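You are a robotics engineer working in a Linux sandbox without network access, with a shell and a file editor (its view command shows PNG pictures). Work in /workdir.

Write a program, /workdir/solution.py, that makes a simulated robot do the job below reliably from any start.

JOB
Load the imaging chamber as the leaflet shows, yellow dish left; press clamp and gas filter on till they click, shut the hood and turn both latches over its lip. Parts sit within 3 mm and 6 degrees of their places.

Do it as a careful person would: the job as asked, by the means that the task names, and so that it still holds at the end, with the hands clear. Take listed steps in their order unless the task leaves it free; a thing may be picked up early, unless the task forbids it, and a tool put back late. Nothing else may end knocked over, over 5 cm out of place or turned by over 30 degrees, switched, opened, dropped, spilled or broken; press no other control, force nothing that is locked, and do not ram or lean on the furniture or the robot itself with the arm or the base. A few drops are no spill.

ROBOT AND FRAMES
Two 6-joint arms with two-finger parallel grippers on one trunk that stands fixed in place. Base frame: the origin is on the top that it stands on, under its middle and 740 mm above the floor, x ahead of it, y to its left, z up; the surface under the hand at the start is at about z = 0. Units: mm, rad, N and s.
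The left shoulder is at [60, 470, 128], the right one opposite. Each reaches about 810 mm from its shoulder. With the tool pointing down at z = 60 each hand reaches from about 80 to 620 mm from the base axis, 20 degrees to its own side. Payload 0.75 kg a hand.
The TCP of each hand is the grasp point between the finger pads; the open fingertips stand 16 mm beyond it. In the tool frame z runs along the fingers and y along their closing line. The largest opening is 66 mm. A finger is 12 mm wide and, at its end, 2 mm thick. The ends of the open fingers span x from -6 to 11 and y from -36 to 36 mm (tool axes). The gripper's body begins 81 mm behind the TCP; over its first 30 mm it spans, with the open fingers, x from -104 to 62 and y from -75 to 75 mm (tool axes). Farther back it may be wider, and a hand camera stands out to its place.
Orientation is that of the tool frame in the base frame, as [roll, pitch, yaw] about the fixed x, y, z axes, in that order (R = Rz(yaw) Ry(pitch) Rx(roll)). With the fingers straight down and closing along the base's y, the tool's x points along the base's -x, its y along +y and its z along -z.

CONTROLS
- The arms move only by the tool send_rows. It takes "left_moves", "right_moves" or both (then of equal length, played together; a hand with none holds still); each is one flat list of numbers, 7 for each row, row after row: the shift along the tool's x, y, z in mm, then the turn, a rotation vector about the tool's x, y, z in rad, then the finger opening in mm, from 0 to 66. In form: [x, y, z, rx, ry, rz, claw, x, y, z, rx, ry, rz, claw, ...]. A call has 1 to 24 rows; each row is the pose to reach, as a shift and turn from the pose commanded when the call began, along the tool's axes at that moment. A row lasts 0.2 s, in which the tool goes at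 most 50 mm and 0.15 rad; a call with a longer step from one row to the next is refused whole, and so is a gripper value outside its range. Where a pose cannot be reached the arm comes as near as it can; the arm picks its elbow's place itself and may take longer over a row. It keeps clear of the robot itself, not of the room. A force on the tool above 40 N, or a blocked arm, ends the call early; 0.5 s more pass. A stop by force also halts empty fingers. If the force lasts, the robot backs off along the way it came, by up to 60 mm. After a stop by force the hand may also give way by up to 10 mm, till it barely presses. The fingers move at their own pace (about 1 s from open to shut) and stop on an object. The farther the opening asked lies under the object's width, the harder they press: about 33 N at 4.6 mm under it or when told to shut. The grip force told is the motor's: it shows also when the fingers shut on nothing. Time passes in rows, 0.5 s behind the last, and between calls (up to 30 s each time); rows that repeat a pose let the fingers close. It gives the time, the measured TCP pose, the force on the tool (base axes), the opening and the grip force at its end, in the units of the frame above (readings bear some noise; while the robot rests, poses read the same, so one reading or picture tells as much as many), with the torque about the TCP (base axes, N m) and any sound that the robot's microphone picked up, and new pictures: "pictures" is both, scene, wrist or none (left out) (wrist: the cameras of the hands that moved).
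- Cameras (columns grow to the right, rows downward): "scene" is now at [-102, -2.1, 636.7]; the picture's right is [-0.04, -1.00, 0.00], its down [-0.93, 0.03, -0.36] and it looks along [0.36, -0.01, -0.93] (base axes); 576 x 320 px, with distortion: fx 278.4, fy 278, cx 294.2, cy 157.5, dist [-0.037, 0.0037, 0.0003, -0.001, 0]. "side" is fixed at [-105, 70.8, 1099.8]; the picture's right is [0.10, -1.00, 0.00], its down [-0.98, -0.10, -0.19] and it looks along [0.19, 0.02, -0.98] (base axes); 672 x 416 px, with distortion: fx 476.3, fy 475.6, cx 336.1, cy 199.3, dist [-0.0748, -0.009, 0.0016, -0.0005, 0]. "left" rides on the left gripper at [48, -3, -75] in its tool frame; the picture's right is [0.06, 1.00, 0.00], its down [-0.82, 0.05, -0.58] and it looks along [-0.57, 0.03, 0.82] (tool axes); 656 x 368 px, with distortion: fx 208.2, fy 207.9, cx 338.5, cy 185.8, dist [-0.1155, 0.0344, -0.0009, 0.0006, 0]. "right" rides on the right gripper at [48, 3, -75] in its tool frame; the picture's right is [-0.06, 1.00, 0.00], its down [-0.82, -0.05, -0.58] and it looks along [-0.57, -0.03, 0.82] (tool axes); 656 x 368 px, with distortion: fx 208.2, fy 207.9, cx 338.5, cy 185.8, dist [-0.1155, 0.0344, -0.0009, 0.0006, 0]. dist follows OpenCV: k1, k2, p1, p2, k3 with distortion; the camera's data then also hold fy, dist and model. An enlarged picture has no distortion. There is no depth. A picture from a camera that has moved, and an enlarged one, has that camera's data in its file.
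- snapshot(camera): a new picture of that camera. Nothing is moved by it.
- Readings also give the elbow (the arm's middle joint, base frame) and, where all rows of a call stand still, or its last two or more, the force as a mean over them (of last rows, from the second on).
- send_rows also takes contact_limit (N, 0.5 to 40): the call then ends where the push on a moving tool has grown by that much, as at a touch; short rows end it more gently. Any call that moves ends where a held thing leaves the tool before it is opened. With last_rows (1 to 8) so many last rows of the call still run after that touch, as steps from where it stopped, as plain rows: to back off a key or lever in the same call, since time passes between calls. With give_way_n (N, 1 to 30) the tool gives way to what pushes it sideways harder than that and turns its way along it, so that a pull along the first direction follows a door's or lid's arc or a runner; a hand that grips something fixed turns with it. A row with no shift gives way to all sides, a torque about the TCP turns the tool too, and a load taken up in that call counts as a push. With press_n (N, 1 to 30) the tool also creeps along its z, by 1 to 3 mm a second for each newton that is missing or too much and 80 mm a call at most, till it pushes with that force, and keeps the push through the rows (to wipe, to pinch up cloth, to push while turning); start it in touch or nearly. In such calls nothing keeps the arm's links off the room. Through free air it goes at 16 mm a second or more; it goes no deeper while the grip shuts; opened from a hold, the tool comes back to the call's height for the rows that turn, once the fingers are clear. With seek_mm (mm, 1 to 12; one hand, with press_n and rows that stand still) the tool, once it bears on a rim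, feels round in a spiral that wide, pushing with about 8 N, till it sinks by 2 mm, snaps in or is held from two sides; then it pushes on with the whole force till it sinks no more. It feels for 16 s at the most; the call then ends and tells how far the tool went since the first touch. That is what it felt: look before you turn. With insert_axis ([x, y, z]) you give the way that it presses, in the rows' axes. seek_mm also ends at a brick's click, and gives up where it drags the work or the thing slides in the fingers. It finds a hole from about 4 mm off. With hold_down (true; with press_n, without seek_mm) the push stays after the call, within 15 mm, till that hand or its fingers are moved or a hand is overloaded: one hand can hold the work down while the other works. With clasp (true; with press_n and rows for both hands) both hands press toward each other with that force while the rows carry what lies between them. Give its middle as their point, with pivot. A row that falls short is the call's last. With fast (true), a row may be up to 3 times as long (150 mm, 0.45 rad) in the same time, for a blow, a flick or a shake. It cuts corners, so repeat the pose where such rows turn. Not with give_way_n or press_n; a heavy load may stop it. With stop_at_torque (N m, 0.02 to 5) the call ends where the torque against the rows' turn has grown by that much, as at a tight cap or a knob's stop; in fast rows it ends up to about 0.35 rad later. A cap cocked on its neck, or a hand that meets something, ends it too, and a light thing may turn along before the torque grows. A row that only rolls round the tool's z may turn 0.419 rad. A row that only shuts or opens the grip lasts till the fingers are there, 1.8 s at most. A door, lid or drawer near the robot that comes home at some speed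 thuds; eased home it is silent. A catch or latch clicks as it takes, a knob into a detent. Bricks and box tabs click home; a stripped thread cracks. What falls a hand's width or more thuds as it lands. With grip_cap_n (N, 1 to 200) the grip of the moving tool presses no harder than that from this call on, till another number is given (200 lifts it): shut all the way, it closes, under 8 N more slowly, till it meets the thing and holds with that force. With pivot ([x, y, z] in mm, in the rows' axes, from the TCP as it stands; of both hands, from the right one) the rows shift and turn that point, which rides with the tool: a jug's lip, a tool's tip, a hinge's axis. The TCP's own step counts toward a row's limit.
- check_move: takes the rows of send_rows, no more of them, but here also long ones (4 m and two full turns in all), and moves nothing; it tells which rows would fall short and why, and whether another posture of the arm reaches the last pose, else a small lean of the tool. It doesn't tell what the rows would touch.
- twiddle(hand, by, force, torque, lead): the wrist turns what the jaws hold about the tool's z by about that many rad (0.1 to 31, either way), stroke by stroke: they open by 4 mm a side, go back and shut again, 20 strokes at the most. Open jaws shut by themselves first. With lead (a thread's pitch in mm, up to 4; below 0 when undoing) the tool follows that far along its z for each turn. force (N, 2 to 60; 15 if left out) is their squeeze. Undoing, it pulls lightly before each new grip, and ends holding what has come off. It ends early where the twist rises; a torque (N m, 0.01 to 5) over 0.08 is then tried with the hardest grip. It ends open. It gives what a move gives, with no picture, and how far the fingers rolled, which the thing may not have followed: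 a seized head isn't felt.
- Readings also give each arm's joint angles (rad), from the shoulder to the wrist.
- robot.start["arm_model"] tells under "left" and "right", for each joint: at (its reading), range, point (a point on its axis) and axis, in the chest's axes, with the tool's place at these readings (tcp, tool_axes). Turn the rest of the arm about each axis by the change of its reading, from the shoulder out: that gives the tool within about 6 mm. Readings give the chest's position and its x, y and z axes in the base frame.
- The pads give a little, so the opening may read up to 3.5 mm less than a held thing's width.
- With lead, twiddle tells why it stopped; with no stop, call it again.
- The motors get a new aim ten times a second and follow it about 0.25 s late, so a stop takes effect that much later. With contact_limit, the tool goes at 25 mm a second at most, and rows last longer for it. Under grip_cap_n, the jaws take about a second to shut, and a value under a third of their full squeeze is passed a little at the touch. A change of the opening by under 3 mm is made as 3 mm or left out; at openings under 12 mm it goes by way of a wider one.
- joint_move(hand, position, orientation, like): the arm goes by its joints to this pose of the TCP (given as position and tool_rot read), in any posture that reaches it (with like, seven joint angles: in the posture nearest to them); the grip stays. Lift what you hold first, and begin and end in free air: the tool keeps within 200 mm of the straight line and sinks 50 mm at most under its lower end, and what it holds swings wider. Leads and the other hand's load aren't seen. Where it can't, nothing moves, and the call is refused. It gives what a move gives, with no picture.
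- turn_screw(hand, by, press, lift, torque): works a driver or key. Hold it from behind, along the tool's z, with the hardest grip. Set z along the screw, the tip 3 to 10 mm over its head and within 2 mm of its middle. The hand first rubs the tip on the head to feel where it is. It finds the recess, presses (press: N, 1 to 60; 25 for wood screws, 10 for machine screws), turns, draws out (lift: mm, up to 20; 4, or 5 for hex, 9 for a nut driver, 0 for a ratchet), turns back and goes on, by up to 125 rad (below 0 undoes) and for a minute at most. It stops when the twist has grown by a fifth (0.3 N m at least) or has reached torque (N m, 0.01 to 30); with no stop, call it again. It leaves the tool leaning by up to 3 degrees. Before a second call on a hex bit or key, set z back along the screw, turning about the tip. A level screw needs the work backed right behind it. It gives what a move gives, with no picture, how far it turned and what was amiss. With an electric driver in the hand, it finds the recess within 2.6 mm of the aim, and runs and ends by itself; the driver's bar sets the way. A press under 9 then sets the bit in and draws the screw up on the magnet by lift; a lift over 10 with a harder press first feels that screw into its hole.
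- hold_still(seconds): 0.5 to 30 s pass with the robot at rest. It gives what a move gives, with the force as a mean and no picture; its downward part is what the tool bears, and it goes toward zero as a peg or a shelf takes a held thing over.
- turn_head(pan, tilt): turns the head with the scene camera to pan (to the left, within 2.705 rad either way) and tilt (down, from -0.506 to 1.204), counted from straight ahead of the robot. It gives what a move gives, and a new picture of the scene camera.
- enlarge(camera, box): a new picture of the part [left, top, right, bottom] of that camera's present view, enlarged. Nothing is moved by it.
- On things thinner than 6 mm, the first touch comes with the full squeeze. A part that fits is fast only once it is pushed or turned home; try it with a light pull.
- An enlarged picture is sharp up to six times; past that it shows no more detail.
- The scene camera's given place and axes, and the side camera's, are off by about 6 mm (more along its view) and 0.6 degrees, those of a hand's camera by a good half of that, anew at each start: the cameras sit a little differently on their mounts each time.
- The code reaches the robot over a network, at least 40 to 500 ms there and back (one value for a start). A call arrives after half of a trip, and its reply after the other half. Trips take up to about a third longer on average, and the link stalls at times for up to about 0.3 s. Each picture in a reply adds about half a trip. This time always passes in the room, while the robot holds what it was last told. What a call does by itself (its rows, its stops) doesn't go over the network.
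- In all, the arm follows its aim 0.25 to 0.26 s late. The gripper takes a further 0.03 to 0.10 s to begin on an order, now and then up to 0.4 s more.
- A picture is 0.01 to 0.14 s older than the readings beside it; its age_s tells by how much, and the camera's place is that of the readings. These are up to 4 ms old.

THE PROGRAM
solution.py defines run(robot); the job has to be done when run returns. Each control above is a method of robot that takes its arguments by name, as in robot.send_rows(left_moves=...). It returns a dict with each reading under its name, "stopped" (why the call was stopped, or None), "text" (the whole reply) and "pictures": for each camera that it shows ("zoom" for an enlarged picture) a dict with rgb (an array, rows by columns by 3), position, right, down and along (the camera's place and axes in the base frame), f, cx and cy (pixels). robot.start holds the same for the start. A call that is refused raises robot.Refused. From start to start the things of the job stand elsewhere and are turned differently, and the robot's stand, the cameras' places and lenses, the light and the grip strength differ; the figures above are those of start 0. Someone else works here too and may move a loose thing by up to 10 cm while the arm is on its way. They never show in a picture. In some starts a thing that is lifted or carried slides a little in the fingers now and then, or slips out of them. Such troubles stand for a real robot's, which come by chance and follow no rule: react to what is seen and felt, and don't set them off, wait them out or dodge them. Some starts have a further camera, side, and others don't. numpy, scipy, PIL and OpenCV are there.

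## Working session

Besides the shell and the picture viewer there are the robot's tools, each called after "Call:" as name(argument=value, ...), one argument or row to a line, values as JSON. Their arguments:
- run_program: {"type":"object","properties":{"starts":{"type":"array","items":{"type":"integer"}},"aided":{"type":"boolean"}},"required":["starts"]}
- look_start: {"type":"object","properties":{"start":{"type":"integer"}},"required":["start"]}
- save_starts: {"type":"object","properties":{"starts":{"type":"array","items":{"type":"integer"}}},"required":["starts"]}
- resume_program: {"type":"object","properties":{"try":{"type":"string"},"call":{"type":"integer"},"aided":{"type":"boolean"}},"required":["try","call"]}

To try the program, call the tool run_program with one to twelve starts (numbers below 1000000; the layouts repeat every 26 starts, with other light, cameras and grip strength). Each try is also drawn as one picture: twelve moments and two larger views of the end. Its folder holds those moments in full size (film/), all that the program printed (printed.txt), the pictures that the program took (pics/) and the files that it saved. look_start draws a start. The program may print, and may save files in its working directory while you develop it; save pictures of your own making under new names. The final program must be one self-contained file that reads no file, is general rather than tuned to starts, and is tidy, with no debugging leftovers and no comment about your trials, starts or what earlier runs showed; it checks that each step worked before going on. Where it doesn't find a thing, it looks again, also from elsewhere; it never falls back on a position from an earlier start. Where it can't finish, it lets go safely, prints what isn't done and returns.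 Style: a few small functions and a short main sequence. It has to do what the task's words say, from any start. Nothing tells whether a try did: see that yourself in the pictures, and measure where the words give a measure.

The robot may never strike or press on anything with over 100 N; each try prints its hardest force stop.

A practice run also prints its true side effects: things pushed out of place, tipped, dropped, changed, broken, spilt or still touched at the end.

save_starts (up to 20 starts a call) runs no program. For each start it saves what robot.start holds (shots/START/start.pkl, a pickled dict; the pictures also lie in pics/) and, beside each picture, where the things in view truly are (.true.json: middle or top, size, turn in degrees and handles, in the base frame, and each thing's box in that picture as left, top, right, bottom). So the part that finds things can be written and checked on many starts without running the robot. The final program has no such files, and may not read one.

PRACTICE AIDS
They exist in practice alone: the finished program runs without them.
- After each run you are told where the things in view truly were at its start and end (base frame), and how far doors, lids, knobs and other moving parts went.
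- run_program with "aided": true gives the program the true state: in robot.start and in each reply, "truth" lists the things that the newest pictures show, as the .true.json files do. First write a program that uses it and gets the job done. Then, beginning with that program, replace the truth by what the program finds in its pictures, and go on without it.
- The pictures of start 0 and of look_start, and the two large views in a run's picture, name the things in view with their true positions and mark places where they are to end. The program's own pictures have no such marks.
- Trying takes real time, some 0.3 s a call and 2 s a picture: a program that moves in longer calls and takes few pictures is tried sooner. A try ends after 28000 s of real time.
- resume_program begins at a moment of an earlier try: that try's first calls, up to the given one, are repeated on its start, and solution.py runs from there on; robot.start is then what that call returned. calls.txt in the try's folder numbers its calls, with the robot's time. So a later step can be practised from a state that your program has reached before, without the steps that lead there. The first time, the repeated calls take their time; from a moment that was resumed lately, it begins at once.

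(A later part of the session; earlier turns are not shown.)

```bash
cd /workdir; for s in 5 6; do sed -n '/>> lower clamp/,/>> let_go/p' runs/027_start$s/log.txt | grep -v "look err\|marks" | cut -c1-120; echo; done; sed -n '/>> lower gas/,/>> let_go/p' runs/027_start5/log.txt | grep -v "look err\|marks" | cut -c1-120;  sed -n '/>> shut_hood/,/>> turn/p' runs/027_start7/log.txt | grep -v "look err\|marks" | cut -c1-150
```

```text
>> lower clamp
left t=490 rows 10 at [179.1  26.9  68.6] F [ 1.7 -4.2 12.1] open 21.8 
left t=490 rows 1 at [179.1  26.5  68.3] F [ 0.3 -2.6 11.6] open 21.8 
left t=491 rows 1 at [179.1  26.6  68.2] F [-0.1  1.3 11.6] open 21.8 
left t=492 rows 1 at [179.1  26.3  68. ] F [ 1.1  0.2 15.4] open 21.8 
left t=497 rows 20 at [179.2  25.9  67. ] F [ 0.   1.1 12.8] open 21.8 
  wiggled
left t=498 rows 1 at [179.2  25.9  67. ] F [ 0.2  0.3 15.3] open 21.8 
left t=498 rows 1 at [179.1  25.6  66.6] F [-1.9  4.2 16.4] open 21.8 
left t=499 rows 1 at [179.   25.4  66.2] F [-0.3  0.5 17.3] open 21.8 
left t=500 rows 1 at [179.   25.3  66. ] F [-1.   2.6 20.9] open 21.8 
left t=501 rows 1 at [179.   25.3  65.9] F [-0.3  3.3 24.3] open 21.8 
left t=502 rows 1 at [179.   25.4  65.9] F [ 0.   4.5 25.3] open 21.8 
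left t=503 rows 1 at [179.   25.4  65.8] F [-1.7  6.2 29. ] open 21.8 
left t=504 rows 1 at [179.1  25.4  65.8] F [-1.3  7.5 30.8] open 21.8 
left t=504 rows 1 at [179.1  25.4  65.7] F [-2.   8.1 32.6] open 21.8 
left t=505 rows 1 at [179.2  25.4  65.6] F [-1.4  8.5 35.5] open 21.8 
left t=506 rows 2 at [179.2  25.5  65.8] F [-2.8  8.8  4.3] open 21.8 
left t=508 rows 7 at [178.7  27.2  79. ] F [-0.1 -0.7 -6.5] open 21.8 
left t=509 rows 1 at [178.8  27.1  79.4] F [ 0.5  0.4 -6.9] open 21.8 
    fit 192 CLAMP q=0.35 n=153 d=[-0.1  1.5  4.8] [ 1.1 -0.1 -0.1]
    fit 193 CLAMP q=0.71 n=153 d=[0.  2.6 1. ] [11.   0.5  0.3]
>> line_up
left t=513 rows 14 at [179.3  28.5  74.3] F [-0.5 -1.8  4.8] open 21.8 
left t=515 rows 6 at [178.2  28.9  75. ] F [ 0.4 -0.6  4.2] open 21.8 
  settled miss [ 0.4  0.3 -0.4] [-0.1 -0.1  0. ] sag [  0.6 -15.6  -8.7   2.2   0.2  -1.8]
left t=516 rows 1 at [178.2  29.   74.8] F [-0.1 -1.   3.9] open 21.8 
    fit 195 CLAMP q=0.79 n=153 d=[-0.   0.1  0.1] [ 0.3 -0.3 -0. ]
>> offset clamp
   offset 0.48 0.75 [-0.3  0.2  0.3] [ 0.5 -0.2 -0.1]
>> lower clamp
left t=519 rows 10 at [179.   28.8  64.2] F [-0.1 -2.7  5.5] open 21.8 
left t=520 rows 1 at [179.5  28.9  63.5] F [-0.1 -1.9  5.1] open 21.8 
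left t=521 rows 1 at [179.3  29.6  60.9] F [ 0.2 -2.5  5. ] open 21.8 
left t=522 rows 1 at [179.5  29.5  60. ] F [ 1.7 -1.9  5.1] open 21.8 
left t=523 rows 1 at [179.6  29.5  59. ] F [ 0.4 -2.   5. ] open 21.8 
left t=523 rows 1 at [179.6  29.   58.9] F [ 0.2 -1.7  7.2] open 21.8 
left t=524 rows 1 at [179.6  28.8  58.6] F [ 0.9 -2.3 11.9] open 21.8 
left t=525 rows 1 at [179.6  28.8  58.6] F [-0.8  4.5 16. ] open 21.8 
left t=526 rows 1 at [179.6  28.7  58.5] F [-1.1  4.6 19.1] open 21.8 
left t=527 rows 1 at [179.6  28.7  58.4] F [-0.4  6.7 21.1] open 21.8 
left t=528 rows 1 at [179.6  28.7  58.4] F [-1.8  7.3 21.2] open 21.8 
left t=528 rows 1 at [179.6  28.8  58.3] F [-2.7  9.2 23.7] open 21.8 
left t=529 rows 1 at [179.6  28.8  58.3] F [-2.7 11.1 27. ] open 21.8 
left t=530 rows 1 at [179.6  28.8  58.2] F [-3.5 12.8 27.7] open 21.8 
left t=531 rows 1 at [179.4  29.3  57.4] F [-4.2 15.3 31.8] open 21.8  heard: snap
left t=532 rows 2 at [179.5  29.4  57.6] F [-2.1  1.6  7.3] open 21.8 
>> let_go

>> lower clamp
left t=499 rows 8 at [144.5  63.8  67.8] F [-0.5  0.6 15.1] open 21.8 
left t=504 rows 20 at [144.4  63.8  67.5] F [ 0.6  0.6 11.9] open 21.8 
  wiggled
left t=504 rows 1 at [144.4  63.7  67.5] F [ 0.   0.8 15. ] open 21.8 
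left t=505 rows 1 at [144.4  63.7  67.5] F [ 0.2  0.  16.4] open 21.8 
left t=506 rows 1 at [144.5  63.2  67.7] F [ 0.4  0.2 19.6] open 21.8 
left t=507 rows 1 at [144.5  63.1  67.5] F [ 0.  -0.4 21.7] open 21.8 
left t=508 rows 1 at [144.4  63.6  62.3] F [ 1.5 -2.9  4.4] open 21.8 
left t=509 rows 1 at [144.5  63.1  59.3] F [ 1.  -3.6 12.2] open 21.8 
left t=510 rows 1 at [144.6  63.1  59.2] F [ 1.4 -2.6 17.5] open 21.8 
left t=511 rows 1 at [144.6  63.1  59.2] F [-0.2 -2.3 18. ] open 21.8 
left t=512 rows 1 at [144.6  63.1  59.2] F [-0.7 -1.6 22. ] open 21.8 
left t=513 rows 1 at [144.6  63.1  59.1] F [ 0.3  1.5 23. ] open 21.8 
left t=514 rows 1 at [144.6  63.1  59.1] F [ 0.7  1.  25.2] open 21.8 
left t=514 rows 1 at [144.5  63.7  58.2] F [-0.4  3.7 27.9] open 21.8  heard: snap
left t=516 rows 2 at [144.6  63.8  58.2] F [ 1.2 -3.6  9.7] open 21.8 
>> let_go

>> lower gas filter
right t=584 rows 9 at [197.5 -77.1  56.6] F [-0.5 -1.6  3.8] open 29.2 
right t=585 rows 1 at [197.4 -77.   55.2] F [-0.9  1.6  4.3] open 29.2 
right t=586 rows 1 at [197.6 -77.1  54. ] F [0.2 1.9 5.6] open 29.2 
right t=586 rows 1 at [197.8 -76.6  53.8] F [-0.1  1.8 10.6] open 29.2 
right t=587 rows 1 at [197.8 -76.6  53.6] F [-0.6  0.9 12.5] open 29.2 
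right t=588 rows 1 at [197.8 -76.6  53.6] F [ 0.3  0.9 14.9] open 29.2 
right t=589 rows 1 at [197.8 -76.6  53.5] F [ 0.4  0.6 16.8] open 29.2 
right t=590 rows 1 at [197.5 -76.5  52.5] F [-1.1 -2.6 18.4] open 29.2  heard: snap
right t=591 rows 2 at [197.6 -76.5  52.5] F [-0.9  0.2  5.2] open 29.2 
>> let_go
>> shut_hood
left t=748 rows 1 at [240.8 466.6 258.6] F [-2.1 -0.2 -2.7] open 49.9 
left t=755 rows 26 at [330.   15.9 206.9] F [-8.1 17.8 -7.8] open 49.9 
left t=756 rows 1 at [330.1  15.6 206.7] F [-8.9 16.8 -6.7] open 49.9 
left t=760 rows 9 at [328.3  15.5 172.7] F [  7.8 -16.6   3.1] open 49.9 
left t=762 rows 7 at [328.7  15.9 175.5] F [  9.1 -20.1   3.9] open 49.9 
  settled miss [0.6 0.2 1.7] [ 0.  -0.2 -0.1] sag [  0.6 -20.2  -9.8   2.1   1.7  -1.2]
left t=763 rows 1 at [328.7  16.  175.7] F [  8.6 -18.6   3.3] open 49.9 
left t=766 rows 7 at [328.8  16.2 161.7] F [  9.2 -18.3   3.3] open 49.9 
  settled miss [ 0.5 -0.2  0.5] [ 0.1 -0.2 -0.1] sag [  0.3 -19.5 -11.5   3.9   2.5  -0.1]
left t=768 rows 1 at [329.   15.9 160.8] F [  5.7 -12.8  -0.2] open 32.0 
left t=780 rows 47 at [135.5  16.   59.5] F [-0.4  0.6  8. ] open 32.0  heard: thud
>> let_go
left t=781 rows 1 at [136.   16.2  59.5] F [ 0.3  3.8 -0.8] open 39.1 
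left t=783 rows 7 at [136.5  15.3  84. ] F [ 0.2 -3.6 -7.3] open 39.1 
left t=785 rows 4 at [136.4  15.9 124.3] F [ 1.4 -1.6 -7.1] open 39.1 
left t=786 rows 1 at [136.4  15.1 125.4] F [ 0.4 -1.6 -6.4] open 39.1 
    fit 224 HOOD q=0.77 n=74 d=[ 0.2  0.1 -0. ] [-0.   0.4 -0. ]
left t=794 rows 28 at [248.7 469.2 262.8] F [-4.8 -1.  -6.8] open 39.1 
>> turn_latch left latch
```

```bash
cd /workdir/dev; ls; wc -l s[1-8]_*.py; cat b.sh; cat s1_poses.py s2_solids.py
```

```text
a1.pkl
a1.py
a2.py
b.sh
ba.py
ba2.py
base.py
build.sh
c1.py
c2.pkl
c2.py
c3.py
d1.py
d2.py
d3.py
d4.py
e1.py
e2.py
e3.py
e4.py
e5.py
f1.py
f2.py
f3.py
f4.pkl
f4.py
f5.pkl
f5.py
guard2.pkl
h0.py
j1.py
j2.py
log.txt
m1.py
mont.py
old
p1_geom.py
p2_vision.py
s1_poses.py
s2_solids.py
s3_vision.py
s4_cell.py
s5_hand.py
s6_steps.py
st.py
stats.py
t1.py
t2.py
t3.py
t4.py
t5.py
t6.py
t7.py
t8.py
t9.py
tools.py
u1.py
u2.py
u3.py
u4.py
u5.py
u6.py
vt.py
z0.py
z1.py
ze.py
zs.py
zx.py
   88 s1_poses.py
  136 s2_solids.py
  158 s3_vision.py
  180 s4_cell.py
  247 s5_hand.py
  242 s6_steps.py
 1051 total
#!/bin/bash
cd /workdir/dev; cat s[1-8]_*.py z0.py z1.py "$@" > ../solution.py; python3 -c "exec(open('../solution.py').read())"
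"""Loads the live-cell imaging chamber as its leaflet shows, shuts the hood and latches it.

Things are modelled as convex solids whose outlines are fitted to the pictures: the head camera
finds them, and the hand cameras measure hand, part and seat. Units are mm, rad and N. Poses are
4 x 4 matrices in a level frame that is the base frame as nearly as the head camera can tell.
"""
from contextlib import suppress
from copy import copy
from dataclasses import dataclass
from functools import cache
from itertools import product

import cv2
import numpy as np
from scipy.spatial import ConvexHull
from scipy.spatial.transform import Rotation

PI = np.pi


class Trouble(Exception):
    """A step did not work."""


# ------------------------------------------------------------------ poses

def frame(at=(0, 0, 0), turn=(0, 0, 0)):
    """The pose with this place and this rotation vector."""
    pose = np.eye(4)
    pose[:3, :3] = cv2.Rodrigues(np.array(turn, float))[0]
    pose[:3, 3] = at
    return pose


def shift(x=0.0, y=0.0, z=0.0):
    return frame(at=(x, y, z))


def spin(x=0.0, y=0.0, z=0.0):
    return frame(turn=(x, y, z))


def inv(matrix):
    return np.linalg.inv(matrix)


def apply(pose, points):
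    return np.asarray(points, float) @ pose[:3, :3].T + pose[:3, 3]


def nudge(pose, twist):
    """The pose shifted by twist[:3] and turned about its own origin by twist[3:], in outer axes."""
    moved = frame(turn=twist[3:]) @ pose
    moved[:3, 3] = pose[:3, 3] + twist[:3]
    return moved


def twist_to(pose, goal):
    """The twist that nudges pose to goal."""
    turn = Rotation.from_matrix(goal[:3, :3] @ pose[:3, :3].T).as_rotvec()
    return np.r_[goal[:3, 3] - pose[:3, 3], turn]


def between(start, goal, step):
    """Evenly spaced poses after start up to goal, at most step mm and step / 250 rad apart."""
    twist = twist_to(start, goal)
    count = int(max(np.linalg.norm(twist[:3]), 250 * np.linalg.norm(twist[3:])) / step) + 1
    return [nudge(start, twist * n / count) for n in range(1, count + 1)]


def yaw_of(pose):
    return np.arctan2(pose[1, 0], pose[0, 0])


def level(pose, z):
    """The upright pose at height z with the same x, y and yaw."""
    return shift(*pose[:2, 3], z) @ spin(z=yaw_of(pose))


def wrap(angle, period):
    return (angle + period / 2) % period - period / 2


def doubt(across, up, tilt, yaw):
    """The covariance of a twist with these standard deviations."""
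    return np.diag(np.square([across, across, up, tilt, tilt, yaw]))


# ------------------------------------------------------------------ solids

class Solid:
    """A convex body. Its tone is a weighting of R, G and B that is higher on it than beside it.

    A solid without a tone only stands in the way; a flat one is only a mark on another.
    """

    def __init__(self, corners, tone=None, flat=False, spacing=3.0):
        self.corners, self.tone, self.flat = np.array(corners, float), tone, flat
        hull, edges = ConvexHull(self.corners), []
        for i, k in product(range(len(hull.simplices)), range(3)):
            one, other = hull.equations[i, :3], hull.equations[hull.neighbors[i, k], :3]
            a, b = self.corners[np.delete(hull.simplices[i], k)]
            length = np.linalg.norm(b - a)
            if i < hull.neighbors[i, k] and one @ other < 0.9999 and length > 0.5:
                count = max(1, round(length / spacing))
                edges += [(a + (b - a) * (n + 0.5) / count, (b - a) / length, one, other) for n in range(count)]
        self.faces, self.edges = np.unique(hull.equations.round(6), axis=0), np.array(edges)
        self.points = np.r_[self.corners, self.edges[::max(1, round(6 / spacing)), 0]]

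    def moved(self, pose):
        twin = copy(self)
        twin.corners, twin.points = apply(pose, self.corners), apply(pose, self.points)
        twin.faces, twin.edges = self.faces @ inv(pose), self.edges @ pose[:3, :3].T
        twin.edges[:, 0] += pose[:3, 3]
        return twin

    def outline(self, eye):
        """Rows of: a point on the outline as seen from eye, the edge's way there, the way outward."""
        point, along, one, other = self.edges.transpose(1, 0, 2)
        rim = (((eye - point) * one).sum(1) > 0) != (((eye - point) * other).sum(1) > 0)
        return np.c_[point, along, one + other][rim]

    def covers(self, eye, points, margin=0.0):
        """Which of the points lie behind this body."""
        height = self.faces[:, :3] @ eye + self.faces[:, 3] - margin
        rate = (points - eye) @ self.faces[:, :3].T
        cross = -height / np.where(np.abs(rate) < 1e-9, 1e-9, rate)
        enter = np.where(rate < 0, cross, 0).max(1)
        leave = np.where(rate >= 0, cross, 1).min(1).clip(max=1)
        return (leave - enter) * np.linalg.norm(points - eye, axis=1) > 0.3

    def distance(self, points):
        """How far the nearest of the points is, at least, outside this body."""
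        return (self.faces[:, :3] @ points.T + self.faces[:, 3:]).max(0).min()


def prism(plan, z, tone=None, spacing=3.0):
    """A solid with this plan between two heights, or a flat mark at one height."""
    flat = np.isscalar(z)
    return Solid([(*point, c) for point in plan for c in ((z, z + 0.05) if flat else z)], tone, flat, spacing)


def box(x, y, z, tone=None, spacing=3.0):
    return prism(list(product(x, y)), z, tone, spacing)


def disc(radius, z, tone=None, at=(0, 0)):
    angles = np.linspace(0, 2 * PI, 16 if tone is None else 32, endpoint=False)
    return prism(at + 1.003 * radius * np.c_[np.cos(angles), np.sin(angles)], z, tone, 3.0 if tone else 10.0)


def moved(solids, pose):
    return [solid.moved(pose) for solid in solids]


def both(size):
    return -size, size


def against(tone):
    return tuple(-weight for weight in tone)


# ------------------------------------------------------------------ shapes of the job's things

BRIGHT, DARK, ANY = (.33, .33, .33), (-.33, -.33, -.33), (0, 0, 0)
RED, GREEN, BLUE = (.7, -.7, 0), (-.7, .7, 0), (-.7, 0, .7)
YELLOW, ORANGE, CREAM = (.2, .5, -.7), (.7, 0, -.7), (.9, .1, -.5)

CHAMBER = [box((-97, 74.8), (-126.8, 98.9), 8, ANY, 6), box((-96, 74), (-126, 98), (0, 7.5), spacing=10),
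           box(both(59.8), both(84.85), (8, 23.9), DARK), box((57, 75), both(70), (7, 28), spacing=10),
           box((-83, -69.2), (27.1, 40.9), 8, YELLOW), box((-83, -69.2), (-40.9, -27.1), 8, RED),
           disc(8.5, (8, 25.9), GREEN, (0, -110)), disc(3.5, (26, 35.5), at=(0, -110))]
LATCH = [box(both(2.9), both(13.3), (33.4, 48), ORANGE), disc(8, (8.5, 33))]
HOOD = [box((-122.7, -3.2), both(84.8), (0.8, 33.7), DARK, 6), box((-130, -123), both(71), (0, 4)),
        box((-144.7, -123), both(15.1), (18.9, 30.6), BLUE)]
HINGE, HOOD_OPEN, HANDLE = shift(63, 0, 24), np.radians(105), (-137.5, 0, 24.7)
LEAFLET = [Solid([(x + thick, y, z) for x, z in ((-96, 1), (50, 260)) for y in both(210) for thick in (0, .1)],
                 CREAM, flat=True, spacing=12),
           Solid([(x, y, z) for x, z in ((-94, 0), (52, 259), (96, 0)) for y in both(209)], spacing=15)]

TROUGH = [box(both(70), both(11.75), 19, ANY), box(both(67.2), both(9), 19, DARK),
          box(both(66), both(8), 15, BRIGHT), box(both(69.9), both(11.7), (0, 14.9), spacing=6),
          *(box(x, y, (14.9, 18.9), spacing=10) for side in both(1) for x, y in (
              (both(69.9), (9.1 * side, 11.7 * side)), ((67.3 * side, 69.9 * side), both(11.7))))]
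CARRIER = [box(both(70), both(29.9), 7, BLUE), box(both(69.9), both(29.8), (0, 6.9), spacing=6),
           disc(19.2, 7, DARK, (34.1, 0)), disc(19.2, 7, DARK, (-34.1, 0)),
           disc(8, 21.5, against(BLUE)), disc(7.9, (7, 21.4)), disc(6, 32.5, against(BLUE)), disc(5.9, (21.5, 32.4))]
DISH = [disc(17.5, 14, ORANGE), disc(15.25, 14, against(ORANGE)), disc(17.6, (1.4, 7.2), ORANGE), disc(15, (7.2, 13.9))]
COVER = [disc(20.5, (0, 9), ANY), disc(20.5, 9, BRIGHT), disc(12.95, 9, DARK)]
CLAMP_PLAN = [(a * x, b * y) for x, y in ((57.2, 0), (56.2, 8), (51.2, 16.9), (42.1, 21.9))
              for a, b in product(both(1), both(1))]
CLAMP = [prism(CLAMP_PLAN, 2.7, RED), prism(CLAMP_PLAN, (0, 2.6), spacing=6),
         disc(13.6, 2.7, against(RED), (34, 0)), disc(13.6, 2.7, against(RED), (-34, 0)),
         disc(11.2, (2.7, 16.4)), disc(11.3, 16.5, ANY), disc(6.35, 16.5, DARK)]
FILTER = [disc(15.25, 13.3, GREEN), disc(15.1, 21, BRIGHT), disc(15.2, (13.4, 20.9)),
          disc(5.5, (0, 13.3)), disc(3, (21, 32))]
PEG = [disc(21.7, (0, 8))]


# ------------------------------------------------------------------ shapes of the robot

MAST = [disc(51, (0, 45)), disc(42, (45, 100)),
        Solid([(x + a, b, z) for x, z in ((-3, 100), (-125, 450)) for a, b, _ in disc(19, 0).corners], spacing=15)]
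BASES = [disc(radius, z, at=(60, y)) for y in both(470) for radius, z in ((108, (0, 12)), (70, (12, 150)))]
TIPS = shift(2.6, 0, 16)                                  # the middle of the fingertips, in the tool frame
DOWN = spin(y=PI)
FINGER = np.array([(-2.3, -.1, 15.9), (7.55, -.1, 16.05), (7.5, 1.45, 16.2), (-2.3, 1.45, 15.9),
                   (-19.06, 4.57, -30), (14.7, 17.7, -20), (15.5, 0, -20), (-17, 17.7, -30)])
FINGER_BULK = np.array([(x, y, z) for x, z, thick in ((-2.5, 16, 2), (7.7, 16, 2), (-21, -35, 25), (26, -35, 25),
                                                      (-21, -81, 28), (30, -81, 28)) for y in (0, thick)])
GRIPPER = [box(both(27), both(75), (-111, -81), spacing=10), box((30, 68), both(22), (-111, -68), spacing=10),
           box((-104, -27), both(20), (-150, -96), spacing=15), box(both(35), both(40), (-230, -111), spacing=20)]


def fingers(shape, opening, tone=None, spacing=1.5):
    return [Solid((shape + (0, opening / 2, 0)) * (1, side, 1), tone, spacing=spacing) for side in both(1)]


@cache
def hand_solids(opening):
    return fingers(FINGER_BULK, opening, spacing=6) + GRIPPER
```

```bash
cd /workdir/dev; cat s3_vision.py s4_cell.py
```

```text
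# ------------------------------------------------------------------ pictures

class View:
    """A picture and the pose of its camera."""

    def __init__(self, picture):
        self.rgb = np.asarray(picture["rgb"], np.float32)
        self.focal = np.array([picture["f"], picture.get("fy", picture["f"])])
        self.centre = np.array([picture["cx"], picture["cy"]]) - 0.5
        self.dist = picture.get("dist", np.zeros(5))
        self.pose = shift(*picture["position"])
        self.pose[:3, :3] = Rotation.from_matrix(np.c_[picture["right"], picture["down"], picture["along"]]).as_matrix()
        self.blockers = []                                # solids that may stand in the way

    def project(self, points):
        local = apply(inv(self.pose), np.atleast_2d(points))
        x, y = (local[:, :2] / local[:, 2:].clip(min=1e-3)).T
        k1, k2, p1, p2, k3 = self.dist
        r2 = (x * x + y * y).clip(max=1.4 * np.square(self.centre / self.focal).sum())
        gain = 1 + r2 * (k1 + r2 * (k2 + r2 * k3))
        bent = np.c_[x * gain + 2 * p1 * x * y + p2 * (r2 + 2 * x * x),
                     y * gain + 2 * p2 * x * y + p1 * (r2 + 2 * y * y)]
        return (bent * self.focal + self.centre).clip(-1e4, 1e4)

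    def inside(self, pixels):
        return ((pixels > 3) & (pixels < np.array(self.rgb.shape[1::-1]) - 4)).all(-1)

    def colours(self, pixels):
        return cv2.remap(self.rgb, np.float32(pixels), None, cv2.INTER_LINEAR, borderMode=cv2.BORDER_REPLICATE)

    def shows(self, points):
        shown = self.inside(self.project(points))
        for solid in self.blockers:
            if not solid.flat:
                shown[shown] = ~solid.covers(self.pose[:3, 3], points[shown], 1.0)
        return shown


def rims(solids, eye):
    """The outline rows of the solids that they do not hide from eye themselves, each with its tone."""
    rows = [np.c_[rim, np.tile((*solid.tone, n), (len(rim), 1))]
            for n, solid in enumerate(solids) if solid.tone for rim in [solid.outline(eye)]]
    rows = np.vstack(rows)
    for n, solid in enumerate(solids):
        if not solid.flat:
            rows = rows[(rows[:, 12] == n) | ~solid.covers(eye, rows[:, :3])]
    return rows[:, :12]


def outline(view, solids, pose):
    """The visible outline: its pixels, outward normals, outward motion per twist, and tones."""
    rows = rims(solids, apply(inv(pose), view.pose[:3, 3]))
    rows = rows[view.shows(apply(pose, rows[:, :3]))]
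    points, along, out = apply(pose, rows[:, :3]), rows[:, 3:6] @ pose[:3, :3].T, rows[:, 6:9] @ pose[:3, :3].T
    pixels = view.project(points)
    slope = np.stack([view.project(points + 0.01 * axis) - pixels for axis in np.eye(3)], -1) * 100
    tangent = np.einsum("nij,nj->ni", slope, along)
    normal = tangent[:, ::-1] * (1, -1) / np.linalg.norm(tangent, axis=1, keepdims=True).clip(min=1e-9)
    pull = np.einsum("ni,nij->nj", normal, slope)
    side = np.sign((pull * out).sum(1, keepdims=True))
    return pixels, normal * side, np.c_[pull, np.cross(points - pose[:3, 3], pull)] * side, rows[:, 9:]


def contrast(view, pixels, normal, tones, step, reach):
    """The drop in tone across the outline, at -reach..reach steps along each normal."""
    across = (np.arange(-reach - 1, reach + 2) * np.reshape(step, (-1, 1)))[..., None] * normal[:, None]
    aside = (normal[:, ::-1] * (1, -1))[:, None]
    strip = sum(view.colours(pixels[:, None] + across + k * aside) for k in (-1, 0, 1)) / 3
    drop = strip[:, :-2] - strip[:, 2:]
    return np.where(tones.any(1, keepdims=True), np.einsum("nkc,nc->nk", drop, tones), np.abs(drop).mean(-1))


def nearest_edges(view, pixels, normal, tones, slack):
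    """How far out the picture's edge lies from each outline pixel, and how much that counts."""
    drop, offsets = contrast(view, pixels, normal, tones, 0.75, 7), 0.75 * np.arange(-6, 7)
    peaks = drop[:, 1:-1].clip(min=0) * (drop[:, 1:-1] >= drop[:, :-2]) * (drop[:, 1:-1] > drop[:, 2:])
    best = (np.sqrt(peaks) * np.exp(-(offsets / slack) ** 2 / 6)).argmax(1)
    before, at, after = (drop[np.arange(len(drop)), best + k] for k in range(3))
    gap = offsets[best] + 0.75 * (0.5 * (after - before) / (2 * at - before - after).clip(min=1e-3)).clip(-1, 1)
    return gap, np.tanh((at - 3).clip(min=0) / 8) / (1 + (gap / slack) ** 2) ** 2


def fit_once(view, solids, guess, covariance, rng):
    """Tries random twists on ever finer scales, then polishes on the nearest edges."""
    prior, pose, width = inv(covariance), guess, None
    while width is None or width > 1.3:
        pixels, normal, motion, tones = outline(view, solids, pose)
        if len(pixels) < 12:
            return guess, 0.0, 0 * prior
        gram = motion.T @ motion / len(motion)
        width = np.sqrt(np.trace(gram @ covariance)) if width is None else 0.6 * width
        spread = 1.5 * inv(prior + gram / width ** 2)
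        trials = np.r_[np.zeros((1, 6)), rng.standard_normal((1500, 6)) @ np.linalg.cholesky(spread).T]
        step = (np.sqrt(((motion @ spread) * motion).sum(1, keepdims=True)) / 4).clip(min=0.7)
        strength = np.tanh(contrast(view, pixels, normal, tones, step, 14).clip(min=0) / 25)
        cells = np.rint(motion @ trials.T / step).clip(-14, 14).astype(int) + 14
        away = trials + twist_to(guess, pose)
        score = np.take_along_axis(strength, cells, 1).mean(0) - 0.004 * ((away @ prior) * away).sum(1)
        pose = nudge(pose, trials[np.argsort(-score)[:4]].mean(0))
    for slack in (2.0, 1.4, 1.0, 0.8, 0.8):
        pixels, normal, motion, tones = outline(view, solids, pose)
        if len(pixels) < 12:
            return guess, 0.0, 0 * prior
        gap, weight = nearest_edges(view, pixels, normal, tones, slack)
        information = motion.T @ (motion * weight[:, None])
        pull = motion.T @ (weight * gap) - prior @ twist_to(guess, pose)
        pose = nudge(pose, np.linalg.solve(prior + information, pull))
    found = normal[weight > 0.15]
    return pose, np.linalg.eigvals(inv(normal.T @ normal + np.eye(2) / 2) @ found.T @ found).real.min(), information


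def fit(view, solids, guess, covariance, tries=3):
    """The pose near guess at which the solids best match the view, the share of their outline that
    is found there (in its worst direction), and the information that the view gives about that pose."""
    return max((fit_once(view, solids, guess, covariance, np.random.default_rng(n)) for n in range(tries)),
               key=lambda result: result[1])


def search(view, solids, period, area, z=0.0, count=4):
    """The count upright poses at height z, in area (x from, to, y from, to), that match best."""
    cell = max(1.0, max(np.hypot(*solid.corners[:, :2].T).max() for solid in solids) / 70)
    stride, pad, yaws = (2, 73, np.arange(-period / 2, period / 2, PI / 90)) if period else (1, 25, [0.0])
    xs, ys = (np.arange(low - pad * cell, high + pad * cell, cell) for low, high in (area[:2], area[2:]))
    grid = np.stack(np.meshgrid(xs, ys, indexing="ij"), -1)
    eye = view.pose[:3, 3] - (xs.mean(), ys.mean(), z)

    @cache
    def rectified(height):
        points = np.dstack([grid, np.full(grid.shape[:2], z + height)])
        rays = points[::5, ::5] - view.pose[:3, 3]
        on_table = view.pose[:3, 3] + rays * (1 - view.pose[2, 3]) / rays[..., 2:]
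        shown = view.shows(on_table.reshape(-1, 3)).reshape(rays.shape[:2]).repeat(5, 0).repeat(5, 1)
        colours = view.colours(view.project(points.reshape(-1, 3)).reshape(grid.shape))
        return np.where(shown[:len(xs), :len(ys), None], colours, np.nan)

    @cache
    def toned(height, tone):
        return rectified(height) @ np.float32(tone)

    def probe(row, yaw, outward):
        i, j = pad + np.rint(spin(z=yaw)[:2, :2] @ (row[:2] / cell + outward * row[6:8])).astype(int)
        picture = toned(3 * cell * round(row[2] / 3 / cell), tuple(row[9:]) if row[9:].any() else BRIGHT)
        return picture[i:i + len(xs) - 2 * pad:stride, j:j + len(ys) - 2 * pad:stride]

    def match(yaw):
        rows = rims(solids, apply(spin(z=-yaw), eye))
        return np.nansum([(probe(row, yaw, -1.3) - probe(row, yaw, 1.3)).clip(-20, 20)
                          for row in rows[::1 + len(rows) // 70]], 0)

    scores = np.array([match(yaw) for yaw in yaws])
    best, places, poses = scores.max(0), grid[pad:-pad:stride, pad:-pad:stride], []
    for _ in range(count):
        i, j = np.unravel_index(best.argmax(), best.shape)
        poses.append(shift(*places[i, j], z) @ spin(z=yaws[scores[:, i, j].argmax()]))
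        best[np.linalg.norm(places - places[i, j], axis=-1) < 25 * cell] = -np.inf
    return poses


# ------------------------------------------------------------------ the things on the table

TABLE = (-110, 560, -450, 450)                            # where things are looked for: x from, to, y from, to
LOOKOUTS = ((330, 230), (120, 260))                       # from where the hands look for what is hidden


@dataclass(eq=False)
class Thing:
    name: str
    solids: list
    period: float = 2 * PI                                # the turn after which it looks the same; 0 if round
    rest: float = 0.0                                     # the height at which it waits
    yellow: bool = None                                   # tells the dishes apart
    pose: np.ndarray = None
    fixed: bool = False                                   # it belongs to the chamber, or sits in it

    def body(self):
        return moved(self.solids, self.pose)


@dataclass(eq=False)
class Part(Thing):
    base: Thing = None                                    # what it is set on
    seat: np.ndarray = None                               # its pose on that base
    entry: float = 0.0                                    # how far over the seat it first meets the base
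    width: float = 0.0                                    # its width where it is gripped
    tips: float = 0.0                                     # the height of the fingertips over its bottom
    clicks: bool = False
    origin: np.ndarray = None                             # where it was picked up

    def place(self):
        return self.base.pose @ self.seat


def leaflet_parts(chamber):
    """The parts in the leaflet's order."""
    across = spin(z=PI / 2)
    trough = Part("trough", TROUGH, PI, base=chamber, seat=shift(33, 0, 16) @ across, entry=8, width=24, tips=12)
    carrier = Part("carrier", CARRIER, PI, base=chamber, seat=shift(-19, 0, 16) @ across, entry=8, width=16, tips=11)
    dishes = [Part(f"{colour} dish", DISH, 0, yellow=colour == "yellow", base=carrier, seat=shift(x, 0, 3.3),
                   entry=4, width=35, tips=6.5) for colour, x in (("yellow", 34), ("red", -34))]
    covers = [Part(f"cover of the {dish.name}", COVER, 0, base=dish, seat=shift(z=7), entry=7, width=41, tips=2.5)
              for dish in dishes]
    clamp = Part("clamp", CLAMP, PI, base=carrier, seat=shift(z=21), entry=13, width=22.5, tips=5, clicks=True)
    gas_filter = Part("gas filter", FILTER, 0, rest=8, base=chamber, seat=shift(0, -110, 26), entry=10,
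                      width=30.5, tips=10, clicks=True)
    return [trough, carrier, *dishes, *covers, clamp, gas_filter]


def has_yellow_rim(view, pose):
    rim = apply(pose, disc(16.4, 14).corners)
    red, green, blue = np.median(view.colours(view.project(rim)[None])[0], axis=0)
    return green - blue > 0.25 * (red - blue)


class Cell:
    """What is known of the things, and the cameras that look for them."""

    def __init__(self, robot):
        self.robot, self.cameras, self.mounts = robot, [], {}
        self.chamber = Thing("chamber", CHAMBER, fixed=True)
        self.hood = Thing("hood", HOOD, fixed=True)
        self.latches = [Thing(f"{side} latch", LATCH, PI, fixed=True) for side in ("left", "right")]
        self.leaflet, self.peg = Thing("leaflet", LEAFLET), Thing("peg", PEG)
        self.parts = leaflet_parts(self.chamber)
        self.hands = [Hand(self, side) for side in ("left", "right")]

    def known(self, but=None):
        things = [self.chamber, self.hood, *self.latches, self.leaflet, self.peg, *self.parts]
        return [thing for thing in things if thing.pose is not None and thing is not but]

    def bodies(self, but=None):
        return MAST + BASES + [solid for thing in self.known(but) for solid in thing.body()]

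    def blockers(self, but=None):
        return self.bodies(but) + [solid for hand in self.hands for solid in moved(hand_solids(40), hand.pose())]

    def landmarks(self, but=None):
        """The chamber with all that sits in it, in its own frame."""
        return [solid for thing in self.known(but) if thing.fixed
                for solid in moved(thing.solids, inv(self.chamber.pose) @ thing.pose)]

    def hood_at(self, angle):
        return self.chamber.pose @ HINGE @ spin(y=angle)

    def set_chamber(self, pose):
        self.chamber.pose = pose
        self.hood.pose = self.hood_at(HOOD_OPEN)
        for latch, y in zip(self.latches, (55, -55)):
            latch.pose = pose @ shift(-78, y)

    def picture(self, camera, whole=None, around=None):
        """A view from the head or side camera: all of it, or enlarged around some points."""
        if whole is None:
            view = View(self.robot.snapshot(camera=camera)["pictures"][camera])
        else:
            pixels = whole.project(around)
            middle, half = (pixels.max(0) + pixels.min(0)) / 2, (np.ptp(pixels, axis=0) / 2 + 6).clip(min=40)
            limits = np.clip([middle - half, middle + half], 0, whole.rgb.shape[1::-1])
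            view = View(self.robot.enlarge(camera=camera, box=limits.ravel().tolist())["pictures"]["zoom"])
        view.pose = view.pose @ self.mounts.get(camera, np.eye(4))
        return view

    def close_up(self, camera, whole, solids, pose):
        corners = apply(pose, np.vstack([solid.corners for solid in solids]))
        return self.picture(camera, whole, corners)

    def find_chamber(self, camera):
        """Finds the chamber with the head or side camera, and by it that camera's errors."""
        whole = self.picture(camera)
        for guess in [self.chamber.pose] if self.mounts else search(whole, CHAMBER, 2 * PI, (60, 460, -250, 250)):
            self.set_chamber(guess)
            view = self.close_up(camera, whole, self.landmarks(), guess)
            pose, quality, _ = fit(view, self.landmarks(), guess, doubt(12, 12, .015, .025), tries=6)
            if quality > 0.55:
                self.set_chamber(guess if self.mounts else level(pose, 0))
                self.mounts[camera] = inv(view.pose) @ self.chamber.pose @ inv(pose) @ view.pose
                return True
        return False

    def set_up(self):
        """Parks the hands and ties all cameras to the chamber."""
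        for hand in self.hands:
            hand.wake()
        for pan, tilt in ((0, 1.2), (0.25, 1.1), (-0.25, 1.1), (0, 1.0)):
            self.robot.turn_head(pan=pan, tilt=tilt)
            if self.find_chamber("scene"):
                break
        else:
            raise Trouble("the chamber is not found")
        self.cameras = ["scene"] + ["side"] * ("side" in self.robot.start["pictures"] and self.find_chamber("side"))
        for hand in self.hands:
            hand.look()

    def outlooks(self):
        """Ever more views of the table: the camera's name, its whole view, and the view to search."""
        for camera in self.cameras:
            whole = self.picture(camera)
            yield camera, whole, self.picture(camera, whole, box(TABLE[:2], both(400), 0).corners)
        for (x, y), hand in product(LOOKOUTS, self.hands):
            self.park()
            with suppress(Trouble):
                hand.travel(shift(x, y * hand.sign, 130) @ spin(z=hand.yaw) @ DOWN, margin=40)
            true_pose = hand.look().pose
            self.mounts[hand.side] = inv(hand.read_pose() @ hand.told_mount) @ true_pose
            whole = self.picture(hand.side)
            yield hand.side, whole, whole

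    def park(self):
        for hand in self.hands:
            hand.park()

    def find(self, thing):
        """Looks for a loose thing all over the table."""
        thing.pose = None
        for camera, whole, wide in self.outlooks():
            wide = whole if thing is self.leaflet else wide
            wide.blockers = self.blockers(self.peg)
            for guess in search(wide, thing.solids, thing.period, TABLE, thing.rest, 5):
                view = self.close_up(camera, whole, thing.solids, guess)
                view.blockers = wide.blockers
                pose, quality, _ = fit(view, thing.solids, guess, doubt(4, .7, .004, .04))
                if quality > 0.55 and thing.yellow in (None, has_yellow_rim(view, pose)):
                    thing.pose = level(pose, thing.rest)
                    return self.park()
        raise Trouble(f"the {thing.name} is not found")

    def survey(self):
        """Makes sure where each loose thing is."""
        _, whole, wide = next(self.outlooks())
        for thing in [self.leaflet, *self.parts]:
            if not thing.fixed:
                view = whole if thing is self.leaflet else wide
                view.blockers = self.blockers(thing)
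                if thing.pose is None or fit(view, thing.solids, thing.pose, doubt(1.5, .5, .003, .01), 1)[1] < 0.35:
                    self.find(thing)
                if thing.rest:
                    self.peg.pose = level(thing.pose, 0)
```

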